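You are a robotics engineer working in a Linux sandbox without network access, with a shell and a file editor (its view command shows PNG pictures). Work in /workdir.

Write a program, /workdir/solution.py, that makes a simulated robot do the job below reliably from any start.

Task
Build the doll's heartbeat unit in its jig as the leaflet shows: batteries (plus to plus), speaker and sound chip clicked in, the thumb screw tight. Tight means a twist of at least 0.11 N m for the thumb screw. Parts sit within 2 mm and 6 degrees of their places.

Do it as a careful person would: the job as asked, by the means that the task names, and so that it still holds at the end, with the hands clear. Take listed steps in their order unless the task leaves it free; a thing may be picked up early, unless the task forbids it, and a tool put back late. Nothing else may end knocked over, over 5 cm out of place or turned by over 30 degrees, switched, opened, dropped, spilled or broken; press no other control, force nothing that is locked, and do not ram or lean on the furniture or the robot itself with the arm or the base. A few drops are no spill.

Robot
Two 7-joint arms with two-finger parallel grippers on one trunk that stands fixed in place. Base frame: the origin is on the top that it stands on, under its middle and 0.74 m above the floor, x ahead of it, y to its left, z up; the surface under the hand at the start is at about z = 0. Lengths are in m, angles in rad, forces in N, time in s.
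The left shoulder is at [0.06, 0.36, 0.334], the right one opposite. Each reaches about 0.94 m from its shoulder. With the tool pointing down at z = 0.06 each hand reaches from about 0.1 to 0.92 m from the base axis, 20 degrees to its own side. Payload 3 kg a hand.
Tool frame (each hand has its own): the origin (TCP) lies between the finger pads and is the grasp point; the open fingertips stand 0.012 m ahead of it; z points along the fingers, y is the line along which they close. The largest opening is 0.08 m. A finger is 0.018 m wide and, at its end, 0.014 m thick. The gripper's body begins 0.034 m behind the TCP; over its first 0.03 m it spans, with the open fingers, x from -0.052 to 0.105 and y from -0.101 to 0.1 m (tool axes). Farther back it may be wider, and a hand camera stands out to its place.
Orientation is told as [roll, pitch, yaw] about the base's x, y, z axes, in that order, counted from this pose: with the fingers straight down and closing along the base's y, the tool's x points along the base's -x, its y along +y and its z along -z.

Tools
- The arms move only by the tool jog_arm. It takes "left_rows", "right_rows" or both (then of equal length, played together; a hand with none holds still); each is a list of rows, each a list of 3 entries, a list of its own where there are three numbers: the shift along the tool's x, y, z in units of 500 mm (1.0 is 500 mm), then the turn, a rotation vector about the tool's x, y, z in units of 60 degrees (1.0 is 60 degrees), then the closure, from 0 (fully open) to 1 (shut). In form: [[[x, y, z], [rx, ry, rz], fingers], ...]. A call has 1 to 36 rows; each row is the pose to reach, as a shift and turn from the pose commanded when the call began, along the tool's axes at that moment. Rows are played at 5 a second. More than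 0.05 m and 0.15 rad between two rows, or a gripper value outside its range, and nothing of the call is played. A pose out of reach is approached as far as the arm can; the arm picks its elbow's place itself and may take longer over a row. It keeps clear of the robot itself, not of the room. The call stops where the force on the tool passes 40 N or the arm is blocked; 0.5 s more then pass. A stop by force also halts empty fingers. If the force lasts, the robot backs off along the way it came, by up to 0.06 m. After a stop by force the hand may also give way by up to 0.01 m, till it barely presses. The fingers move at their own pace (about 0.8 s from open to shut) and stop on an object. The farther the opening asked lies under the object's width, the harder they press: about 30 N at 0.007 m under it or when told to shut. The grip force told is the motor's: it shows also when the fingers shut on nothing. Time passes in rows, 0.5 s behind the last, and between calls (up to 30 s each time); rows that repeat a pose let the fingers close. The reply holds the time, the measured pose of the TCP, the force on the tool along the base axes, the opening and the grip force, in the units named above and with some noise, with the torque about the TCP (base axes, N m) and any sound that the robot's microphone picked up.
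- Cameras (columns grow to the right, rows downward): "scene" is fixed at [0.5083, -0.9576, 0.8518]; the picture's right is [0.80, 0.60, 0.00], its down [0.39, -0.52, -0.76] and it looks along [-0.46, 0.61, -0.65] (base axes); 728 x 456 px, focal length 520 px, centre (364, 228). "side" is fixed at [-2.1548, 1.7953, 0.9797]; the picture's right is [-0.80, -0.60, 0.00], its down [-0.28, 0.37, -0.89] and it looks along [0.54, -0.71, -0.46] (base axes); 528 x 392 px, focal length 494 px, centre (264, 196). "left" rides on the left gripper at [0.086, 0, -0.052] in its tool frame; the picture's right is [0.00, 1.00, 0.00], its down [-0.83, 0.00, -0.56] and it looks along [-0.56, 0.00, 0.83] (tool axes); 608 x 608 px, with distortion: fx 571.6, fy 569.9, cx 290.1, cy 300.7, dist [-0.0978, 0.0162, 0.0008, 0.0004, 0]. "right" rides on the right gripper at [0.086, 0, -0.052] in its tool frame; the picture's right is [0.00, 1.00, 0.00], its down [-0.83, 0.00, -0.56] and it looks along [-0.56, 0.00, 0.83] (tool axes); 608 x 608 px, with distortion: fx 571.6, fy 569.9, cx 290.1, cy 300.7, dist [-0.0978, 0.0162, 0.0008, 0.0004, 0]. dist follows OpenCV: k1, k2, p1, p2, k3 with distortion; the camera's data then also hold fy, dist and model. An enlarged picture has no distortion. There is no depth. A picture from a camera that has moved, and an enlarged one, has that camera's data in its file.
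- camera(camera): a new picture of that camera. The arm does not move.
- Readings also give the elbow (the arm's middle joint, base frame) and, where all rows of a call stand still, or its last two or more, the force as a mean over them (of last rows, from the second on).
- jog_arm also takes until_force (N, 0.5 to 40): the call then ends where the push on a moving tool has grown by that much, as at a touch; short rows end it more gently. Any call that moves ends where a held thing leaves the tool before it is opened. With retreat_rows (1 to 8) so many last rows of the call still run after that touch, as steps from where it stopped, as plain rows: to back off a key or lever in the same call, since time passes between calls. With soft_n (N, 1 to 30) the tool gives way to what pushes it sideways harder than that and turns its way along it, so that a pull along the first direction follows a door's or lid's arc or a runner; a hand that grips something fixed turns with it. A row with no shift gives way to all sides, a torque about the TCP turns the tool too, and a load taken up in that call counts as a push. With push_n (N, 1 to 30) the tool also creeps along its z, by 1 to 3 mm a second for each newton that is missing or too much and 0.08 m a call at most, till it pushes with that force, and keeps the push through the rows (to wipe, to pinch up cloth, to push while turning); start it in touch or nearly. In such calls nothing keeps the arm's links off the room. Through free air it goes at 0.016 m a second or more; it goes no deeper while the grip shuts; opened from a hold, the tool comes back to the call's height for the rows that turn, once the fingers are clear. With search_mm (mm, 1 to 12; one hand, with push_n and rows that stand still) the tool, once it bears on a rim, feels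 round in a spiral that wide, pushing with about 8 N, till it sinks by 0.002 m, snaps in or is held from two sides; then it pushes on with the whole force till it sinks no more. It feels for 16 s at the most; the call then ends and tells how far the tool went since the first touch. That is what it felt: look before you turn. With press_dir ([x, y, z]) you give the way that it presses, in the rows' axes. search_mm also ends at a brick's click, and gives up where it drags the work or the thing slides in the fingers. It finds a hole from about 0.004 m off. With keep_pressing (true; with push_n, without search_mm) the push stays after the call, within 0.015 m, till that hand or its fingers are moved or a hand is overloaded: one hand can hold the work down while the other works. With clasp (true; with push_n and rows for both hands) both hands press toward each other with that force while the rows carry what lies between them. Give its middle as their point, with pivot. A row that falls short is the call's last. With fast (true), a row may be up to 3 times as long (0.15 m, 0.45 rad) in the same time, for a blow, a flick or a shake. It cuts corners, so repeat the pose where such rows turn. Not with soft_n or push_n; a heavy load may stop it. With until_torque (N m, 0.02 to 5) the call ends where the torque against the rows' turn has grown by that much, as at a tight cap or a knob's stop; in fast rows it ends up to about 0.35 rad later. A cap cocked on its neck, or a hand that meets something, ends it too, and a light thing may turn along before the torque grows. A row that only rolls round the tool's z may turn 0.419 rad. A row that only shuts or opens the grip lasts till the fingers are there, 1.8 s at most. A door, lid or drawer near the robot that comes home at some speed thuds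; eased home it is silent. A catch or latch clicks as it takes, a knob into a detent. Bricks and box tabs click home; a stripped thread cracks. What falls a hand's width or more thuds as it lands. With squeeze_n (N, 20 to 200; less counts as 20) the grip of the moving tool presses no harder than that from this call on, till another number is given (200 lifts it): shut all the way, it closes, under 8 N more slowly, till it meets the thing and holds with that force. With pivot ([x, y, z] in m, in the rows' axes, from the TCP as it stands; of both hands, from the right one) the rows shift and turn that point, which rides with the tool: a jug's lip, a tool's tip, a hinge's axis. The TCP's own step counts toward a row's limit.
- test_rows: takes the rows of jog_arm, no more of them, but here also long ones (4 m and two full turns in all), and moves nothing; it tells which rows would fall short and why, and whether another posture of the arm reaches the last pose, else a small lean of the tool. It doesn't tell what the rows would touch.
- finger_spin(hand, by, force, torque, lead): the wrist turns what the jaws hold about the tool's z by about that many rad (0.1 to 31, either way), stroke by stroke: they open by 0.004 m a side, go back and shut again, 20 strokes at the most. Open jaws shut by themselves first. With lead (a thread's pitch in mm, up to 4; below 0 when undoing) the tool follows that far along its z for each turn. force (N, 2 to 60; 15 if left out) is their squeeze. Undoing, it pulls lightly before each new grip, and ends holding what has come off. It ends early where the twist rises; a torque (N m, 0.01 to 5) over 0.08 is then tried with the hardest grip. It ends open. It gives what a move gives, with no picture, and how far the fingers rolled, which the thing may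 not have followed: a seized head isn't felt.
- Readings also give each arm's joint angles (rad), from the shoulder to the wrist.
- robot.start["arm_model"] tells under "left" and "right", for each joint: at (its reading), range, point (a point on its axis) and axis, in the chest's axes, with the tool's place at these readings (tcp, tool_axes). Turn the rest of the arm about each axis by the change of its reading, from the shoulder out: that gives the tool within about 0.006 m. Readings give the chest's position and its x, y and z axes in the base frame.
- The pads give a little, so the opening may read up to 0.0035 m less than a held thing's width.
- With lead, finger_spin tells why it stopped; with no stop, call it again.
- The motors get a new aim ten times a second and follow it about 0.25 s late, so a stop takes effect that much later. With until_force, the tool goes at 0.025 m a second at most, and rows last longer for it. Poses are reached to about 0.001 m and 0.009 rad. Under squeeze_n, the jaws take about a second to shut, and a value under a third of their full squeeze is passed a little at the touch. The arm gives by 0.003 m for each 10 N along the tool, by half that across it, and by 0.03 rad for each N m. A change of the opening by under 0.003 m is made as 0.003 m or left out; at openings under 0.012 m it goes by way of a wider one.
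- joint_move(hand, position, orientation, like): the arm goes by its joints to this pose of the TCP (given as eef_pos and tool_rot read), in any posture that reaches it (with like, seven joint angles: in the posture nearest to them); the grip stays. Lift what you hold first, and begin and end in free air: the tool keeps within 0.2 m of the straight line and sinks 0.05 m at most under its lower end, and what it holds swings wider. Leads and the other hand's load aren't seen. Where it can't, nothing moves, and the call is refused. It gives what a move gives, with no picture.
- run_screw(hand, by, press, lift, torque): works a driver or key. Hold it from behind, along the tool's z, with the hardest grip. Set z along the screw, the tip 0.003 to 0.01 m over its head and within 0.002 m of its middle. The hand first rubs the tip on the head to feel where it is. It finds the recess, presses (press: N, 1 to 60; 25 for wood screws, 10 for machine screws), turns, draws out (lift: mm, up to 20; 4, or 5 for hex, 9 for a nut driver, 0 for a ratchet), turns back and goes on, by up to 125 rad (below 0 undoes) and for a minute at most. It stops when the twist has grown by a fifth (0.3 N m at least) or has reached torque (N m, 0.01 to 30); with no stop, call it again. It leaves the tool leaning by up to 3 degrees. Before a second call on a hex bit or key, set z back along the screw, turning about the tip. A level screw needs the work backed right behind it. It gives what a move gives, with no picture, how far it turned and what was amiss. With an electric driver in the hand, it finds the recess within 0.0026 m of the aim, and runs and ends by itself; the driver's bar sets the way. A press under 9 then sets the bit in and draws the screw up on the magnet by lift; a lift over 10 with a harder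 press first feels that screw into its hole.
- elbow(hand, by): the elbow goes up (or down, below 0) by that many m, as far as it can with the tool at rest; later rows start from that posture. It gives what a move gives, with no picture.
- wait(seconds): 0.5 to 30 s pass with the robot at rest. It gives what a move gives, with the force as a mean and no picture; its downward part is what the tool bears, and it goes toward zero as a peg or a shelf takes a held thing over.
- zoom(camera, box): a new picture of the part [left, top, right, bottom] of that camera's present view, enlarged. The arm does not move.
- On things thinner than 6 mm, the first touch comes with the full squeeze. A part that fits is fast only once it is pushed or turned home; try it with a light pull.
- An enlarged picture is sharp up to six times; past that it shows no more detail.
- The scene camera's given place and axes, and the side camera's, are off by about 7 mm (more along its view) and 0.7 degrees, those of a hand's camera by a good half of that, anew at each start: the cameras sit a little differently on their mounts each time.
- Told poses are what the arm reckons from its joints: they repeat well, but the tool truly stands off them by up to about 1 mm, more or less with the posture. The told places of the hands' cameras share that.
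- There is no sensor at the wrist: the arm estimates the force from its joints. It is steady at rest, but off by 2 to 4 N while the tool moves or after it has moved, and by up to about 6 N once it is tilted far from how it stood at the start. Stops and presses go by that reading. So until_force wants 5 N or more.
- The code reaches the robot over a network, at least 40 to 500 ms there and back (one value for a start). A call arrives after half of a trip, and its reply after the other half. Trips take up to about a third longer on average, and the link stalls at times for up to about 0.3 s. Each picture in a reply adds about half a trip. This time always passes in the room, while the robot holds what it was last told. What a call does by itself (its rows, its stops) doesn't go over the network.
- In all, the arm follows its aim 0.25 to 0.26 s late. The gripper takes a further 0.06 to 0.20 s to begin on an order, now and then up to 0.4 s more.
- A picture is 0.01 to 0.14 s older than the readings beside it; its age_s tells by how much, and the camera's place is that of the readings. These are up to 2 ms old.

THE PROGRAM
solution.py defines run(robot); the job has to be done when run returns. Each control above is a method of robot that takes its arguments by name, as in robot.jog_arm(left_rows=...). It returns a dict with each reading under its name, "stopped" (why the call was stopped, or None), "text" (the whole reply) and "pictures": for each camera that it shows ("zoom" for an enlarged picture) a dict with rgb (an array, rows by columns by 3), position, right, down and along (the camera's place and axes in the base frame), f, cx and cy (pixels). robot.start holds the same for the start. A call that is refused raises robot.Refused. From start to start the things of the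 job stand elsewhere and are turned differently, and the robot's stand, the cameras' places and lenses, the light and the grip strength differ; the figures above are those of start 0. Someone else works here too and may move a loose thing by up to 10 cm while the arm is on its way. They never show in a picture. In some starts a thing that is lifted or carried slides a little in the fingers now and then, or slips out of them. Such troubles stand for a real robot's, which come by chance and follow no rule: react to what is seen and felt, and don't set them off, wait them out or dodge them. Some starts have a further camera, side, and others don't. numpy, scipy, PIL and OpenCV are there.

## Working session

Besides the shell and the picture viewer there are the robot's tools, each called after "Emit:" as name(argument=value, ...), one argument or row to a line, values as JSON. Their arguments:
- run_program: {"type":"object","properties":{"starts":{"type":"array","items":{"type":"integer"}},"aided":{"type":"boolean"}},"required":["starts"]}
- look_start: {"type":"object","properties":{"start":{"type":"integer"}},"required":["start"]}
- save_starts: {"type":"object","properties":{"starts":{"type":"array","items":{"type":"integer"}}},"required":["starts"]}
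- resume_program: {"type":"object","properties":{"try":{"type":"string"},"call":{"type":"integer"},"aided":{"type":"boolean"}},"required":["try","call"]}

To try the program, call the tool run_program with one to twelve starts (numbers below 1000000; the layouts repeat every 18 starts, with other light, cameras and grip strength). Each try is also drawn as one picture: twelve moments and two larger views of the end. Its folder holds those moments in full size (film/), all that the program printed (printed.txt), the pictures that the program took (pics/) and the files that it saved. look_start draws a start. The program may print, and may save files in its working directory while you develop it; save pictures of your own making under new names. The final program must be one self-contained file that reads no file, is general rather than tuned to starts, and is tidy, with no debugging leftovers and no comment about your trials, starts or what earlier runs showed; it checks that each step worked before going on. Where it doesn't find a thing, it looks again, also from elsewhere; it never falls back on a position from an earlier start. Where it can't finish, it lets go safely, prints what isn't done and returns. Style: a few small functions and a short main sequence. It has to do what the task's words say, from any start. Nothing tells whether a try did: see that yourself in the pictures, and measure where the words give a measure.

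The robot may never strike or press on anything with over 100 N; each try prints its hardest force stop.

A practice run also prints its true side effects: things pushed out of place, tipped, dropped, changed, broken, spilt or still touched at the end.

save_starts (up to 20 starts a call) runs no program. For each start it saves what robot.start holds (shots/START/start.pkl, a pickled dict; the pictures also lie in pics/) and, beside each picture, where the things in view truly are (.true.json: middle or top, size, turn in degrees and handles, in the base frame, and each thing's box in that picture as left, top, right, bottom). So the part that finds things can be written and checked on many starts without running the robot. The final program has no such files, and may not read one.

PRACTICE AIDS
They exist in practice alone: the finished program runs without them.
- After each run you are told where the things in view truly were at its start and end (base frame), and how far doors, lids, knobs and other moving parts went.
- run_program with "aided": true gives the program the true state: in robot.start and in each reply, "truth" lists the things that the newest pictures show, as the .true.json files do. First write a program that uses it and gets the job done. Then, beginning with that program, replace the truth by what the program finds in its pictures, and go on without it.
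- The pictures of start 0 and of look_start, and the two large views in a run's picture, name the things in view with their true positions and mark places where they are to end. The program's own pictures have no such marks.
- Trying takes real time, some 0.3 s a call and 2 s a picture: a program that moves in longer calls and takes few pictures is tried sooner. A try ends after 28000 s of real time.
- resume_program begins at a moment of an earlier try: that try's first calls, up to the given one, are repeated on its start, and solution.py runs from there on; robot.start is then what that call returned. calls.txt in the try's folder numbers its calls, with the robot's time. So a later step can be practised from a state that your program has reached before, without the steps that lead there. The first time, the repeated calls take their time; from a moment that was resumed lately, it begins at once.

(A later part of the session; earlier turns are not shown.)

```bash
cd /workdir && sed -n 1,560p solution.py
```

```text
"""Builds the doll's heartbeat unit in its jig, guided by the hand cameras.

Lengths are in mm and angles in degrees. A pose is a 4 x 4 matrix. In a part's own
frame z is up and, once it is built in, y runs along the case toward the battery bay.
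"""
import copy
from contextlib import suppress
from dataclasses import dataclass, replace
from itertools import product

import cv2
import numpy as np
from numpy.linalg import inv, norm
from scipy.spatial.transform import Rotation


class Trouble(Exception):
    """A step did not work out."""


# ---------------------------------------------------------------- poses

def pose(x=0.0, y=0.0, z=0.0, roll=0.0, pitch=0.0, yaw=0.0):
    matrix = np.eye(4)
    matrix[:3, :3] = Rotation.from_euler('xyz', [roll, pitch, yaw], degrees=True).as_matrix()
    matrix[:3, 3] = x, y, z
    return matrix


def poses(rows):
    """One pose for each row of x, y, z, roll, pitch and yaw."""
    matrices = np.tile(np.eye(4), (len(rows), 1, 1))
    matrices[:, :3, :3] = Rotation.from_euler('xyz', rows[:, 3:], degrees=True).as_matrix()
    matrices[:, :3, 3] = rows[:, :3]
    return matrices


def numbers(matrix):
    """The x, y, z, roll, pitch and yaw of a pose."""
    return np.r_[matrix[:3, 3], Rotation.from_matrix(matrix[:3, :3]).as_euler('xyz', degrees=True)]


def apply(matrix, points):
    return points @ np.swapaxes(matrix[..., :3, :3], -1, -2) + matrix[..., None, :3, 3]


def turn_between(a, b):
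    """The rotation vector from pose a to pose b, in a's axes (rad)."""
    return Rotation.from_matrix(a[:3, :3].T @ b[:3, :3]).as_rotvec()


def blend(a, b, share):
    between = a + (b - a) * share
    between[:3, :3] = a[:3, :3] @ Rotation.from_rotvec(turn_between(a, b) * share).as_matrix()
    return between


def steps(a, b, longest):
    """Poses along the straight way from a to b, short enough for rows."""
    count = int(np.ceil(max(1, norm((b - a)[:3, 3]) / longest, norm(turn_between(a, b)) / 0.14)))
    return [blend(a, b, (k + 1) / count) for k in range(count)]


def wrap(angle):
    return (angle + 180) % 360 - 180


def at_height(matrix, z):
    return pose(z=z - matrix[2, 3]) @ matrix


def heading(matrix):
    """The yaw of a part, or of a tool however it leans."""
    return np.degrees(np.arctan2(-matrix[0, 1], matrix[1, 1]))


def level(place, limit=3.5):
    """The pose made level, unless it leans by more than the limit."""
    return pose(*place[:3, 3], yaw=heading(place)) if place[2, 2] > np.cos(np.radians(limit)) else place


DOWN = pose(pitch=180)      # the tool with its fingers straight down
FINGERTIP = 12.4            # how far the fingers reach beyond the TCP
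HIGH = 370                  # the TCP's height for long swings
CLEAR = 75                  # the TCP's height at which the empty fingers pass over all parts

# ---------------------------------------------------------------- shapes

class Shape:
    """What a thing looks like: points on its edges and spots of known colour.

    An edge row holds a point, the edge's direction, the normal of its face and how far that
    face may be turned toward the eye (little for the outline of a round side).
    A spot row holds a point, the normal of its face and the number of a colour.
    Shiny brass is better known by its silhouette: solids are the corners of its convex pieces.
    """

    def __init__(self, edges=(), spots=(), solids=()):
        self.edges, self.spots, self.solids = np.reshape(edges, (-1, 10)), np.reshape(spots, (-1, 7)), solids

    def __add__(self, other):
        return Shape(np.r_[self.edges, other.edges], np.r_[self.spots, other.spots])

    def at(self, *args, **kwargs):
        return self.moved(pose(*args, **kwargs))

    def moved(self, matrix):
        e, s, turn = self.edges, self.spots, matrix[:3, :3].T
        return Shape(np.c_[apply(matrix, e[:, :3]), e[:, 3:6] @ turn, e[:, 6:9] @ turn, e[:, 9]],
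                     np.c_[apply(matrix, s[:, :3]), s[:, 3:6] @ turn, s[:, 6]], [apply(matrix, p) for p in self.solids])


def join(shapes):
    return sum(shapes, Shape())


def line(a, b, normal=(0, 0, 1), facing=1.0):
    a, b = np.array(a, float), np.array(b, float)
    shares = np.linspace(0.12, 0.88, int(np.clip(norm(b - a) / 2, 2, 14)))
    return Shape([[*(a + (b - a) * s), *(b - a) / norm(b - a), *normal, facing] for s in shares])


def spots(colour, xs, ys, z=0):
    return Shape(spots=[[x, y, z, 0, 0, 1, COLOURS.index(colour)] for x in xs for y in ys])


def rectangle(hx, hy, z=0, colour=None):
    corners = [(-hx, -hy, z), (hx, -hy, z), (hx, hy, z), (-hx, hy, z)]
    shape = join(line(corners[k - 1], corners[k]) for k in range(4))
    return shape + spots(colour, [-0.7 * hx, 0, 0.7 * hx], [-0.7 * hy, 0.7 * hy], z) if colour else shape


def box(hx, hy, bottom, top, colour):
    hz = (top - bottom) / 2
    faces = join((rectangle(hx, hy, hz, colour).at(roll=a) + rectangle(hx, hz, hy, colour).at(roll=a + 90)
                  + rectangle(hz, hy, hx, colour).at(pitch=a + 90)) for a in (0, 180))
    return faces.at(z=bottom + hz)


def around(shape, count):
    return join(shape.at(yaw=yaw) for yaw in np.arange(count) * 360 / count)


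def circle(r, z=0, normal=(0, 0, 1)):
    return around(Shape([r, 0, z, 0, 1, 0, *normal, 1]), int(np.clip(3 * r, 12, 36)))


def rim(r, z, up):
    return circle(r, z, (0, 0, up)) + circle(r, z, (1, 0, 0))


def tube(r, bottom, top, colour):
    outline = around(line((r, 0, bottom), (r, 0, top), (1, 0, 0), facing=0.1), 64)
    side = spots(colour, np.array([-0.3, 0, 0.3]) * (top - bottom), [0], r).at(z=(top + bottom) / 2, pitch=90)
    return outline + around(side, 12)


def mirrored(shape):
    """The shape in all four quadrants."""
    return join(shape.moved(np.diag([sx, sy, 1, 1.0])) for sx, sy in product((1, -1), repeat=2))


def overhung(shape, z):
    """What shows of a shape under something wider that begins at height z."""
    edges, spots = shape.edges[shape.edges[:, 2] < z], shape.spots[shape.spots[:, 2] < z]
    for rows, normals in (edges, edges[:, 6:9]), (spots, spots[:, 3:6]):
        normals[:, 2] -= 3 / (z - rows[:, 2])
        normals /= norm(normals, axis=1, keepdims=True)
    return Shape(edges, spots)


COLOURS = ['bench', 'dark', 'black', 'metal', 'cream', 'pink', 'red', 'orange', 'gold', 'brass', 'green', 'blue']

JIG_SHAPE = (rectangle(44.8, 89.8, 7.3) + spots('cream', [-39], range(-36, 37, 6), 8) + mirrored(
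    circle(3.7, 9.6).at(38, 82) + spots('dark', [10, 24], [10, 35, 60, 80], 8)
    + line((0, 68.65, 11.7), (30, 68.65, 11.7)) + line((0, 73.25, 11.7), (34, 73.25, 11.7))
    + line((30, 23, 11.7), (30, 68, 11.7)) + line((34.6, 23, 11.7), (34.6, 73, 11.7))))

CASE_SHAPE = (rectangle(29.3, 67.9, 4) + rectangle(25.75, 64.3, 9.2) + rectangle(23.1, 61.65, 9.2)
              + join(circle(3.4, 10.5).at(x, y) for x, y in product((-15.5, 15.5), (-55, -13)))
              + circle(4.8, 28) + circle(1.95, 28) + spots('cream', [-24.4, 24.4], range(-60, 61, 20), 9.2)
              + join(spots('red', [x - 2.5, x, x + 2.5], [16.65], 4) + spots('red', [x], [14.15, 19.15], 4)
                     for x in (-10.25, 14.9)))

LID_SHAPE = (box(29.3, 67.8, 0.3, 27.6, 'pink') + circle(2.4, 27.7) + spots('red', [-4, 4], [28, 34, 40], 28)
             + spots('pink', [-4, 4], [-40, -34, -28, 28, 34, 40]).at(roll=180))

BOARD_SHAPE = (rectangle(20, 26, 1.6) + circle(1.9, 1.6).at(-15.5, 21) + circle(1.9, 1.6).at(-15.5, -21)
               + (circle(11.3, 7.3) + circle(13.8, 7.3) + around(spots('dark', [12.5], [0], 7.3), 8)).at(2, 9.5)
               + (rectangle(11.85, 5.7, 5.6) + rectangle(9.3, 3.4, 5.6)).at(2, -15.4)
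               + spots('green', [-18, 18], [-14, -7, 0, 14], 1.6) + spots('green', [-8, 12], [-24, 24.5], 1.6))

BATTERY_SHAPE = (tube(7.1, -24.5, 8, 'blue') + tube(7.1, 8, 23.5, 'orange') + circle(7.1, 8, (1, 0, 0))
                 + rim(7, -25, -1) + rim(7, 24, 1)).at(z=7, roll=90)

SPEAKER_SHAPE = (tube(11, 1, 13, 'black') + circle(10.9, 0.8, (1, 0, 0)) + circle(10.9, 13, (1, 0, 0))
                 + circle(9.9, 14.3) + around(spots('metal', [3, 7], [0], 14), 8)
                 + (circle(9.9) + around(spots('black', [3, 7], [0]), 8)).at(roll=180))

CHIP_BODY = box(10.9, 5.7, 5.2, 14.6, 'red')
CHIP_SHAPE = Shape(CHIP_BODY.edges[CHIP_BODY.edges[:, 2] > 6], CHIP_BODY.spots)     # a holder hides the rest
WHOLE_CHIP = CHIP_BODY + overhung(box(8.9, 2.9, 0, 5, 'gold'), 4.9)

SCREW_SHAPE = (tube(9.7, 9.6, 17.5, 'brass') + circle(9.6, 9.6, (1, 0, 0)) + circle(9.4, 17.9)
               + around(spots('gold', [3, 7], [0], 18), 6))
SCREW_BELOW = (SCREW_SHAPE + circle(9.6, 9.6, (0, 0, -1)) + rim(4.8, 6.2, -1) + tube(4.8, 6.2, 9.6, 'brass')
               + tube(1.9, 0, 6.2, 'brass') + circle(1.5, 0, (0, 0, -1)))
SCREW_SOLID = Shape(solids=[(circle(r, bottom) + circle(r, top)).edges[:, :3]
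                            for r, bottom, top in ((9.7, 9.8, 18), (4.7, 6.3, 10), (1.8, 0, 7))])

LEAFLET_SHAPE = (join(line((0, y, 0), (0, y + 105, 0)) for y in range(-210, 210, 105))     # from the middle of its foot
                 + join(line((0, y, 0), (30, y, 59)) for y in (-210, 210))
                 + spots('cream', [2], range(-200, 201, 20), 4) + spots('bench', [-6], range(-200, 201, 20))
                 + spots('bench', [4, 10], [-222, 222]))
LEAFLET_CORNERS = np.array([(x, y, z) for x, z in ((2, 0), (135, 265)) for y in (-215, 215)])

HAND_CORNERS = np.array([(x, y, -34) for x in (-24, 0, 24) for y in (-100, 100)]
                        + [(x, y, z) for x, z in ((-52, -44), (110, -50)) for y in (-20, 0, 20)])


def fingers(width):
    """What the hand's camera sees of the fingers, in the tool's frame."""
    pad = (line((8.78, 9.5, -6), (8.78, 9.5, 8), (1, 0, 0)) + line((8.1, 0, 10.3), (8.1, 13, 10.3), (1, 0, 0))
           + spots('black', [-8.5, -3, 3], [2, 8], 8.8).at(pitch=90)).at(y=width / 2)
    return pad + pad.moved(np.diag([1, -1, 1, 1.0]))


# ---------------------------------------------------------------- parts

@dataclass(frozen=True, eq=False)
class Part:
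    name: str
    shape: Shape
    colour: str                 # its main colour
    size: tuple                 # half its width, half its length, its height
    symmetry: int = 360         # the least turn about z that changes nothing; 0 if it is round
    host: 'Part' = None         # what it goes into
    seat: np.ndarray = None     # its place in the host's frame
    grasp: np.ndarray = None    # the tool's place in its own frame, before pointing down
    width: float = 0            # its width between the fingers
    entered: float = 0          # the height over its seat under which it is past the rim
    clicks: bool = False
    rolls: bool = False         # whether it is round about its y
    lie: np.ndarray = None      # if it has toppled: where the upright part's frame is in this one
    passes: tuple = ()          # and how the hands hold it in turn to bring it upright

    def corners(self, place):
        x, y, z = self.size
        return apply(place, np.array(list(product((-x, x), (-y, y), (0, z)))))

    def in_jig(self):
        return self.host.in_jig() @ self.seat if self.host else np.eye(4)


JIG = Part('jig', JIG_SHAPE, 'dark', (45, 90, 12))
CASE = Part('case', CASE_SHAPE, 'cream', (29.3, 68, 28), 360, JIG, pose(z=8), pose(z=28), 9.6, 1)
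BATTERIES = [Part(name, BATTERY_SHAPE, 'blue', (7, 25, 14), 360, CASE, pose(12.5 * side, 33.4, 4),
                  pose(2.5 * side, 0, 14), 50, 11, clicks=True, rolls=True)
             for name, side in (('first battery', 1), ('second battery', -1))]
BOARD = Part('board', BOARD_SHAPE, 'green', (20, 26, 7.3), 360, CASE, pose(0, -34, 10.5),
             pose(2, 8.5, 14.8, yaw=90), 27.6, 1.5)
CHIP = Part('sound chip', CHIP_SHAPE, 'red', (11, 6, 15), 180, BOARD, pose(2, -15.4, 2),
            pose(z=18.4, yaw=90), 22, 2.4, clicks=True)
SPEAKER = Part('speaker', SPEAKER_SHAPE, 'black', (11, 11, 14), 0, BOARD, pose(2, 9.5, 2.3),
               pose(z=16, yaw=90), 22, 3, clicks=True)
LID = Part('lid', LID_SHAPE, 'pink', (29.4, 68, 28), 360, CASE, pose(z=4), pose(z=21, yaw=90), 58.8, 2.5)
SCREW = Part('thumb screw', SCREW_SHAPE, 'gold', (10, 10, 18), 0, LID, pose(z=21), pose(z=20, yaw=90), 19.4, 4.7)


def toppled(part, shape, lie, height, grasp, width, *passes):
    """A part as it may lie after a fall. It is picked up by one end, which leaves the other to the next hand."""
    on_head, size = lie[2, 2] < -0.9, (*np.maximum(part.size[:2], 11), height)
    return replace(part, shape=shape.moved(lie), lie=lie, size=size, grasp=grasp, width=width, passes=passes,
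                   symmetry=min(part.symmetry, 180) if on_head else 360, rolls=not on_head and part.symmetry == 0)


CHIP_BY_TAB = replace(CHIP, shape=WHOLE_CHIP, grasp=pose(z=-8.2, roll=180), width=6)
CHIP_BY_FACES = replace(CHIP, grasp=pose(z=19.6), width=12)
SPEAKER_BY_TOP = replace(SPEAKER, grasp=pose(z=19.2, yaw=90))
LID_BY_TOP = replace(LID, grasp=pose(z=28.5, yaw=90))
SCREW_BY_TOP = replace(SCREW, grasp=pose(z=23, yaw=90))
SCREW_BY_COLLAR = replace(SCREW, shape=SCREW_BELOW, grasp=pose(z=-3.4, roll=180, yaw=90), width=9.6)
LIES = {
    CHIP: [CHIP,
           toppled(CHIP, WHOLE_CHIP, pose(0, -8, 6, roll=-90), 12, pose(0, -13, 13.8, yaw=90), 18, CHIP),
           toppled(CHIP, WHOLE_CHIP, pose(z=15, roll=180), 15, pose(z=23.2, yaw=90), 18, CHIP),
           toppled(CHIP, WHOLE_CHIP, pose(0, 7.5, 11, pitch=-90, yaw=90), 22, pose(0, -8, 24, yaw=90), 12,
                   CHIP_BY_TAB, CHIP_BY_FACES)],
    SPEAKER: [SPEAKER,
              toppled(SPEAKER, SPEAKER_SHAPE, pose(0, -7, 11, roll=-90), 22, pose(0, -10.7, 14.3, yaw=90), 22,
                      SPEAKER_BY_TOP),
              toppled(SPEAKER, SPEAKER_SHAPE, pose(z=14, roll=180), 14, pose(z=21.2, yaw=90), 22, SPEAKER_BY_TOP)],
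    LID: [LID, toppled(LID, LID_SHAPE, pose(z=28, roll=180), 28, pose(z=28.5, yaw=90), 58.8, LID_BY_TOP)],
    SCREW: [replace(SCREW, shape=SCREW_SOLID),
            toppled(SCREW, SCREW_SOLID, pose(0, -12, 10, roll=-90), 20, pose(0, -16.5, 13.8, yaw=90), 4, SCREW_BY_TOP),
            toppled(SCREW, SCREW_SOLID, pose(z=18, roll=180), 18, pose(z=21.5, yaw=90), 9.6, SCREW_BY_TOP),
            toppled(SCREW, SCREW_SOLID, pose(0, -9, 1.3, roll=-50), 20, pose(0, 7.5, 19.5, yaw=-90), 19.4,
                    SCREW_BY_COLLAR, SCREW_BY_TOP)]}

# ---------------------------------------------------------------- seeing

def camera_pose(picture):
    matrix = pose(*np.multiply(picture['position'], 1000))
    axes = np.transpose([picture['right'], picture['down'], picture['along']])
    matrix[:3, :3] = Rotation.from_matrix(axes).as_matrix()
    return matrix


def colour_maps(rgb, grey):
    """For each of COLOURS, where the picture has it; grey is the colour of the bench."""
    hue, sat, val = cv2.split(cv2.cvtColor(cv2.GaussianBlur(rgb, (0, 0), 0.7) / np.float32(grey), cv2.COLOR_RGB2HSV))
    reddish = (hue > 325) | (hue < 15)
    maps = dict(dark=(val < 0.82) & (sat < 0.3), black=(val < 0.55) & (sat < 0.4),
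                metal=(val > 0.55) & ((sat < 0.2) | (hue > 15) & (hue < 62)),
                cream=(val > 1.25) & (sat < 0.2), bench=(val > 0.55) & (val < 1.3) & (sat < 0.18),
                pink=reddish & (sat > 0.09) & (sat < 0.48), red=reddish & (sat > 0.42),
                orange=(hue > 15) & (hue < 33) & (sat > 0.64),
                gold=((hue > 39.5) & (sat > 0.45) | (hue > 32) & (sat > 0.66)) & (hue < 62),
                brass=(hue > 12) & (hue < 62) & (sat > 0.6),
                green=(hue > 90) & (hue < 165) & (sat > 0.16), blue=(hue > 205) & (hue < 245) & (sat > 0.25))
    return np.array([maps[name] for name in COLOURS])


class View:
    """A picture of a hand's camera, freed of distortion, and where it was taken."""

    def __init__(self, picture, hand):
        self.hand, self.tool, self.width = hand, hand.tool, hand.width
        self.focus = np.array([picture['f'], picture.get('fy', picture['f'])])
        self.centre = np.array([picture['cx'], picture['cy']]) - 0.5
        lens = np.array([[self.focus[0], 0, self.centre[0]], [0, self.focus[1], self.centre[1]], [0, 0, 1]])
        maps = cv2.initUndistortRectifyMap(lens, np.array(picture.get('dist', [0.0] * 5), float), None, lens,
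                                           picture['rgb'].shape[1::-1], cv2.CV_32FC1)
        self.rgb = cv2.remap(picture['rgb'], *maps, cv2.INTER_CUBIC).astype(np.float32)
        if hand.grey is None:
            hand.grey = np.median(self.rgb.reshape(-1, 3), axis=0)
        self.colours = colour_maps(self.rgb, hand.grey)
        gold = np.uint8(self.colours[COLOURS.index('gold')] | self.colours[COLOURS.index('brass')])
        self.gold = np.float32(cv2.morphologyEx(gold, cv2.MORPH_CLOSE, np.ones((5, 5), np.uint8)))
        self.light = np.sqrt(np.maximum(self.rgb, 0) + 4)
        smooth = cv2.GaussianBlur(self.light, (0, 0), 1)
        slope = np.gradient(smooth, axis=1) + 1j * np.gradient(smooth, axis=0)
        self.grain = (slope ** 2).sum(2) / ((abs(slope) ** 2).sum(2) + 0.1)
        self.clear = np.pad(np.ones(np.subtract(self.rgb.shape[:2], 8), np.uint8), 4)

    @property
    def camera(self):
        return self.tool @ self.hand.mount

    def pixels(self, points):
        """Where points, given in the camera's frame, lie in the picture."""
        return points[..., :2] / np.maximum(points[..., 2:], 1) * self.focus + self.centre

    def without(self, *bodies):
        """The same view, blind where these bodies (their corners in the base frame) are."""
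        view = copy.copy(self)
        view.clear = self.clear.copy()
        for corners in bodies:
            cv2.fillConvexPoly(view.clear, cv2.convexHull(np.int32(self.pixels(apply(inv(self.camera), corners)))), 0)
        return view

    def without_fingers(self):
        finger = np.array([(x, self.width / 2 + y, z) for x in (-10, 10)
                           for y, z in ((-0.5, 11), (14, 11), (-0.5, -25), (26, -25))])
        return self.without(apply(self.tool, finger), apply(self.tool, finger * [1, -1, 1]))

    def on_level(self, pixels, z):
        """The points at height z that these pixels show."""
        camera = self.camera
        rays = np.c_[(pixels - self.centre) / self.focus, np.ones(len(pixels))] @ camera[:3, :3].T
        return camera[:3, 3] + rays * (z - camera[2, 3]) / rays[:, 2:]

    def index(self, pixels):
        u, v = np.moveaxis(np.rint(pixels).astype(int), -1, 0)
        return v.clip(0, len(self.clear) - 1), u.clip(0, self.clear.shape[1] - 1)

    def sees(self, points):
        return self.clear[self.index(self.pixels(apply(inv(self.camera), points)))] > 0

    def bare(self, points):
        """For each point, whether the bench is seen through it."""
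        at = self.index(self.pixels(apply(inv(self.camera), points)))
        return self.colours[COLOURS.index('bench')][at] & (self.clear[at] > 0)

    def project(self, rows, normals, place):
        """Pixels of a shape's rows at one or many places before the camera, and how they face it."""
        points = apply(place, rows[:, :3])
        eye = inv(place)[..., None, :3, 3] - rows[:, :3]
        return points, (eye * normals).sum(-1) / norm(eye, axis=-1)

    def edge_pixels(self, edges, place):
        """Pixels and unit normals of edge points, and which of them face the camera."""
        points, facing = self.project(edges, edges[:, 6:9], place)
        pixels = self.pixels(points)
        along = self.pixels(apply(place, edges[:, :3] + 0.1 * edges[:, 3:6])) - pixels
        across = along[..., ::-1] * [-1, 1] / (norm(along, axis=-1, keepdims=True) + 1e-9)
        return pixels, across, (facing > 0) & (facing <= edges[:, 9])

    def overlap(self, solids, place):
        """How well convex solids at a place before the camera match the gold in the picture round them."""
        outlines = [self.pixels(apply(place, solid)) for solid in solids]
        cell = 0.5 * self.focus[0] / max(place[2, 3], 30)
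        corner, drawn = outlines[0].mean(0) - 40 * cell, np.zeros((80, 80), np.float32)
        for outline in outlines:
            cv2.fillConvexPoly(drawn, cv2.convexHull(np.int32((outline - corner) / cell * 16)), 1, shift=4)
        seen = cv2.warpAffine(self.gold, np.c_[np.eye(2) * cell, corner], (80, 80),
                              flags=cv2.INTER_LINEAR | cv2.WARP_INVERSE_MAP)
        return (seen * drawn).sum() / np.maximum(seen, drawn).sum()

    def likeness(self, shape, places, blur):
        """How well the picture shows the shape at each of many places before the camera, 0 to 1."""
        if shape.solids:
            return np.array([self.overlap(shape.solids, place) for place in places])
        grain = cv2.GaussianBlur(np.float32(np.dstack([self.grain.real, self.grain.imag])), (0, 0), blur)
        pixels, across, shown = self.edge_pixels(shape.edges, places)
        at = self.index(pixels)
        doubled = np.stack([across[..., 0] ** 2 - across[..., 1] ** 2, 2 * across.prod(-1)], -1)
        agree = np.tanh((grain[at] * doubled).sum(-1) * (1 + blur))
        score = (np.where(self.clear[at], agree, 0.3) * shown).sum(1) / np.maximum(shown.sum(1), 1)
        points, facing = self.project(shape.spots, shape.spots[:, 3:6], places)
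        at, shown = self.index(self.pixels(points)), facing > 0.25
        agree = np.where(self.clear[at], self.colours[(shape.spots[:, 6].astype(int), *at)], 0.3)
        return (score + (agree * shown).sum(1) / np.maximum(shown.sum(1), 1)) / 2

    def shows(self, shape, where):
        """The likeness of what is not hidden of a shape at one pose in the base frame."""
        edges, spots = (rows[self.sees(apply(where, rows[:, :3]))] for rows in (shape.edges, shape.spots))
        return self.likeness(Shape(edges, spots, shape.solids), inv(self.camera) @ where[None], 1)[0]

    def nearest_edges(self, pixels, across, reach):
        """Looks across each edge point for the picture's edge; gives its offset and strength."""
        smooth = cv2.GaussianBlur(self.light, (0, 0), max(0.8, reach / 5))
        steps = np.arange(-reach - 1, reach + 1.01, 0.25)
        samples = pixels[:, None] + across[:, None] * steps[:, None]
        profile = sum(cv2.remap(smooth, np.float32(samples + across[:, None, ::-1] * [shift, -shift]), None,
                                cv2.INTER_LINEAR) for shift in (-1.5, 0, 1.5)) / 3
        slope, steps = norm(profile[:, 8:] - profile[:, :-8], axis=2), steps[4:-4]
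        best = (slope * np.exp(-0.5 * (steps / reach) ** 2)).argmax(1).clip(1, len(steps) - 2)
        before, peak, after = (slope[np.arange(len(best)), best + k] for k in (-1, 0, 1))
        offset = steps[best] + 0.125 * np.clip((before - after) / (before - 2 * peak + after - 1e-9), -2, 2)
        return offset, np.where((peak > before) | (best > 1), peak, 0) * (best < len(steps) - 2)


def fit_edges(sights, slack, reaches, values):
    """Finds the numbers that bring shapes onto the edges in pictures.

    A sight is a view, a shape, and a function from the numbers to the shape's place before
    the camera. slack is how far each number is expected to stray from 0.
    Gives the numbers and the share of the edge points that were found again.
    """
    for reach in reaches:
        matches, count = [], 0
        for view, shape, place in sights:
            pixels, across, shown = view.edge_pixels(shape.edges, place(values))
            shown &= view.clear[view.index(pixels)] > 0
            if shown.any():
                offset, strength = view.nearest_edges(pixels[shown], across[shown], reach)
                found = np.flatnonzero(shown)[strength > 0.15]
                target = (pixels[found] * across[found]).sum(1) + offset[strength > 0.15]
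                matches.append((view, place, shape.edges[found, :3], across[found], target))
                count += shown.sum()

        def misses(trial):
            return np.concatenate([(view.pixels(apply(place(trial), points)) * across).sum(1) - target
                                   for view, place, points, across, target in matches] + [[]])

        for _ in range(3):
            miss = misses(values)
            weight = 1 / (1 + (miss / (reach / 4)) ** 2) * 60 / max(count, 60) / (reach / 4) ** 2
            slopes = np.transpose([(misses(values + 1e-3 * d) - miss) * 1e3 for d in np.diag(slack)])
            step = np.linalg.solve(slopes.T * weight @ slopes + np.eye(len(slack)),
                                   slopes.T @ (weight * miss) + values / slack)
            values = values - step * slack
    return values, (abs(misses(values)) < 1).sum() / max(count, 20)


def search(views, shape, guesses, spread):
    """Climbs from many guesses of a shape's pose to the one that the pictures bear out best."""
    def scores(places, blur):
        return np.concatenate([np.mean([view.likeness(shape, inv(view.camera) @ chunk, blur) for view in views], 0)
                               for chunk in np.array_split(places, len(places) // 3000 + 1)])

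    random, some = np.random.default_rng(0), guesses[::len(guesses) // 40 + 1]
    shown = np.any([view.edge_pixels(shape.edges, inv(view.camera) @ some)[2] for view in views], axis=(0, 1))
    shape = Shape(shape.edges[shown][::shown.sum() // 200 + 1], shape.spots, shape.solids)
    blur = max(spread[:3]) * views[0].focus[0] / np.median((inv(views[0].camera) @ some)[:, 2, 3]) / 2
    for scale in (1, 0.6, 0.35, 0.2, 0.12):
        if len(guesses) < 500:
            jitter = poses(random.normal(size=(1000, 6)) * spread * scale)
            guesses = np.r_[guesses, guesses[np.arange(1000) % len(guesses)] @ jitter]
        guesses = guesses[np.argsort(-scores(guesses, max(blur * scale, 1)))[:40]]
    return guesses[0], scores(guesses[:1], 1)[0]


def measure(views, part, guess, slack, least=0.5):
    """The exact pose of a part that lies within about slack of a guess."""
    slack = np.array(slack, float) * [1, 1, 1, 1, not part.rolls, part.symmetry > 0] + 1e-3
    found, _ = search(views, part.shape, guess[None], slack)
    if not part.shape.solids:
        sights = [(view, part.shape, lambda d, view=view: inv(view.camera) @ guess @ pose(*d)) for view in views]
        found = guess @ pose(*fit_edges(sights, slack, (4, 3, 2, 2), numbers(inv(guess) @ found))[0])
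    if views[-1].shows(part.shape, found) < least:
        raise Trouble(f'the {part.name} is not where it should be')
    return found


def scan(view, part):
    """The pose that looks most like the part in a picture taken from above, or None."""
    step, least = (3, 0.05) if part.size[1] < 30 else (6, 0.4)
    stride = int(step * view.focus[0] / view.camera[2, 3])
    near = cv2.blur(np.float32(view.colours[COLOURS.index(part.colour)] * view.clear), (5 * stride, 5 * stride))
    pixels = np.argwhere(near[::stride, ::stride] > least)[:, ::-1] * stride
    rows = [[x, y, 5, 0, 0, yaw] for x, y, _ in view.on_level(pixels, 5 + part.size[2])
            for yaw in range(0, part.symmetry or 1, 60 if part.shape.solids else 12)]
    if not rows:
        return None
    return search([view], part.shape, poses(np.array(rows)), np.array([step] * 3 + [0, 0, 8 * (part.symmetry > 0)]))[0]


def spot(views, part):
    """Where the pictures from above agree best that the part lies, and how alike it looks there."""
    best = None, 0
    for guess in [scan(view, part) for view in views]:
        showing = [] if guess is None else [view for view in views if view.sees(guess[:3, 3])]
        if len(showing) > 1:
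            found = search(showing, part.shape, guess[None], np.array([3, 3, 6, 0, 0, 3 * (part.symmetry > 0)]))
            best = max(best, found, key=lambda pair: pair[1])
    return best


def tell_lie(views, ways, place):
    """Which of the ways to lie fits close pictures of a rough place best, the pose in that way and the likeness."""
    results = []
    for way in ways:
        rows = product((-4, 0, 4), (-4, 0, 4), range(-12, 13, 4), [0], [0], range(0, way.symmetry or 1, 12))
        guesses = poses(np.array(list(rows)) + np.r_[place[:3, 3], 0, 0, 0])
        spread = np.array([3, 3, 3, 2, 2 * (not way.rolls), 8 * (way.symmetry > 0)])
        found, likeness = search(views, way.shape, guesses, spread)
        detail, sunk = np.log(len(way.shape.edges) + 1), max(-1 - found[2, 3], 0)
        results.append((likeness + 0.12 * detail - 0.05 * sunk, likeness, way, found))
    _, likeness, way, found = max(results, key=lambda result: result[0])
    return way, level(found, 90) if way.passes else found, likeness


# ---------------------------------------------------------------- arms

class Hand:
    """One arm with its gripper and camera."""

    def __init__(self, robot, name):
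        self.robot, self.name = robot, name
        self.side = 1 if name == 'right' else -1
        self.shoulder = np.array([60.0, -360.0 * self.side])
        self.over_work, self.halfway, self.parked = (
            pose(x, y, HIGH, yaw=yaw * self.side) @ DOWN
            for x, y, yaw in ((330, -80, 90), (480, -400 * self.side, 40), (80, -860 * self.side, -40)))
        self.clicked, self.grey, self.leaflet = False, None, None
        self.read(robot.start)
        self.aim, self.opening = self.tool.copy(), 80.0
        self.mount = inv(self.tool) @ camera_pose(robot.start['pictures'][name])
```

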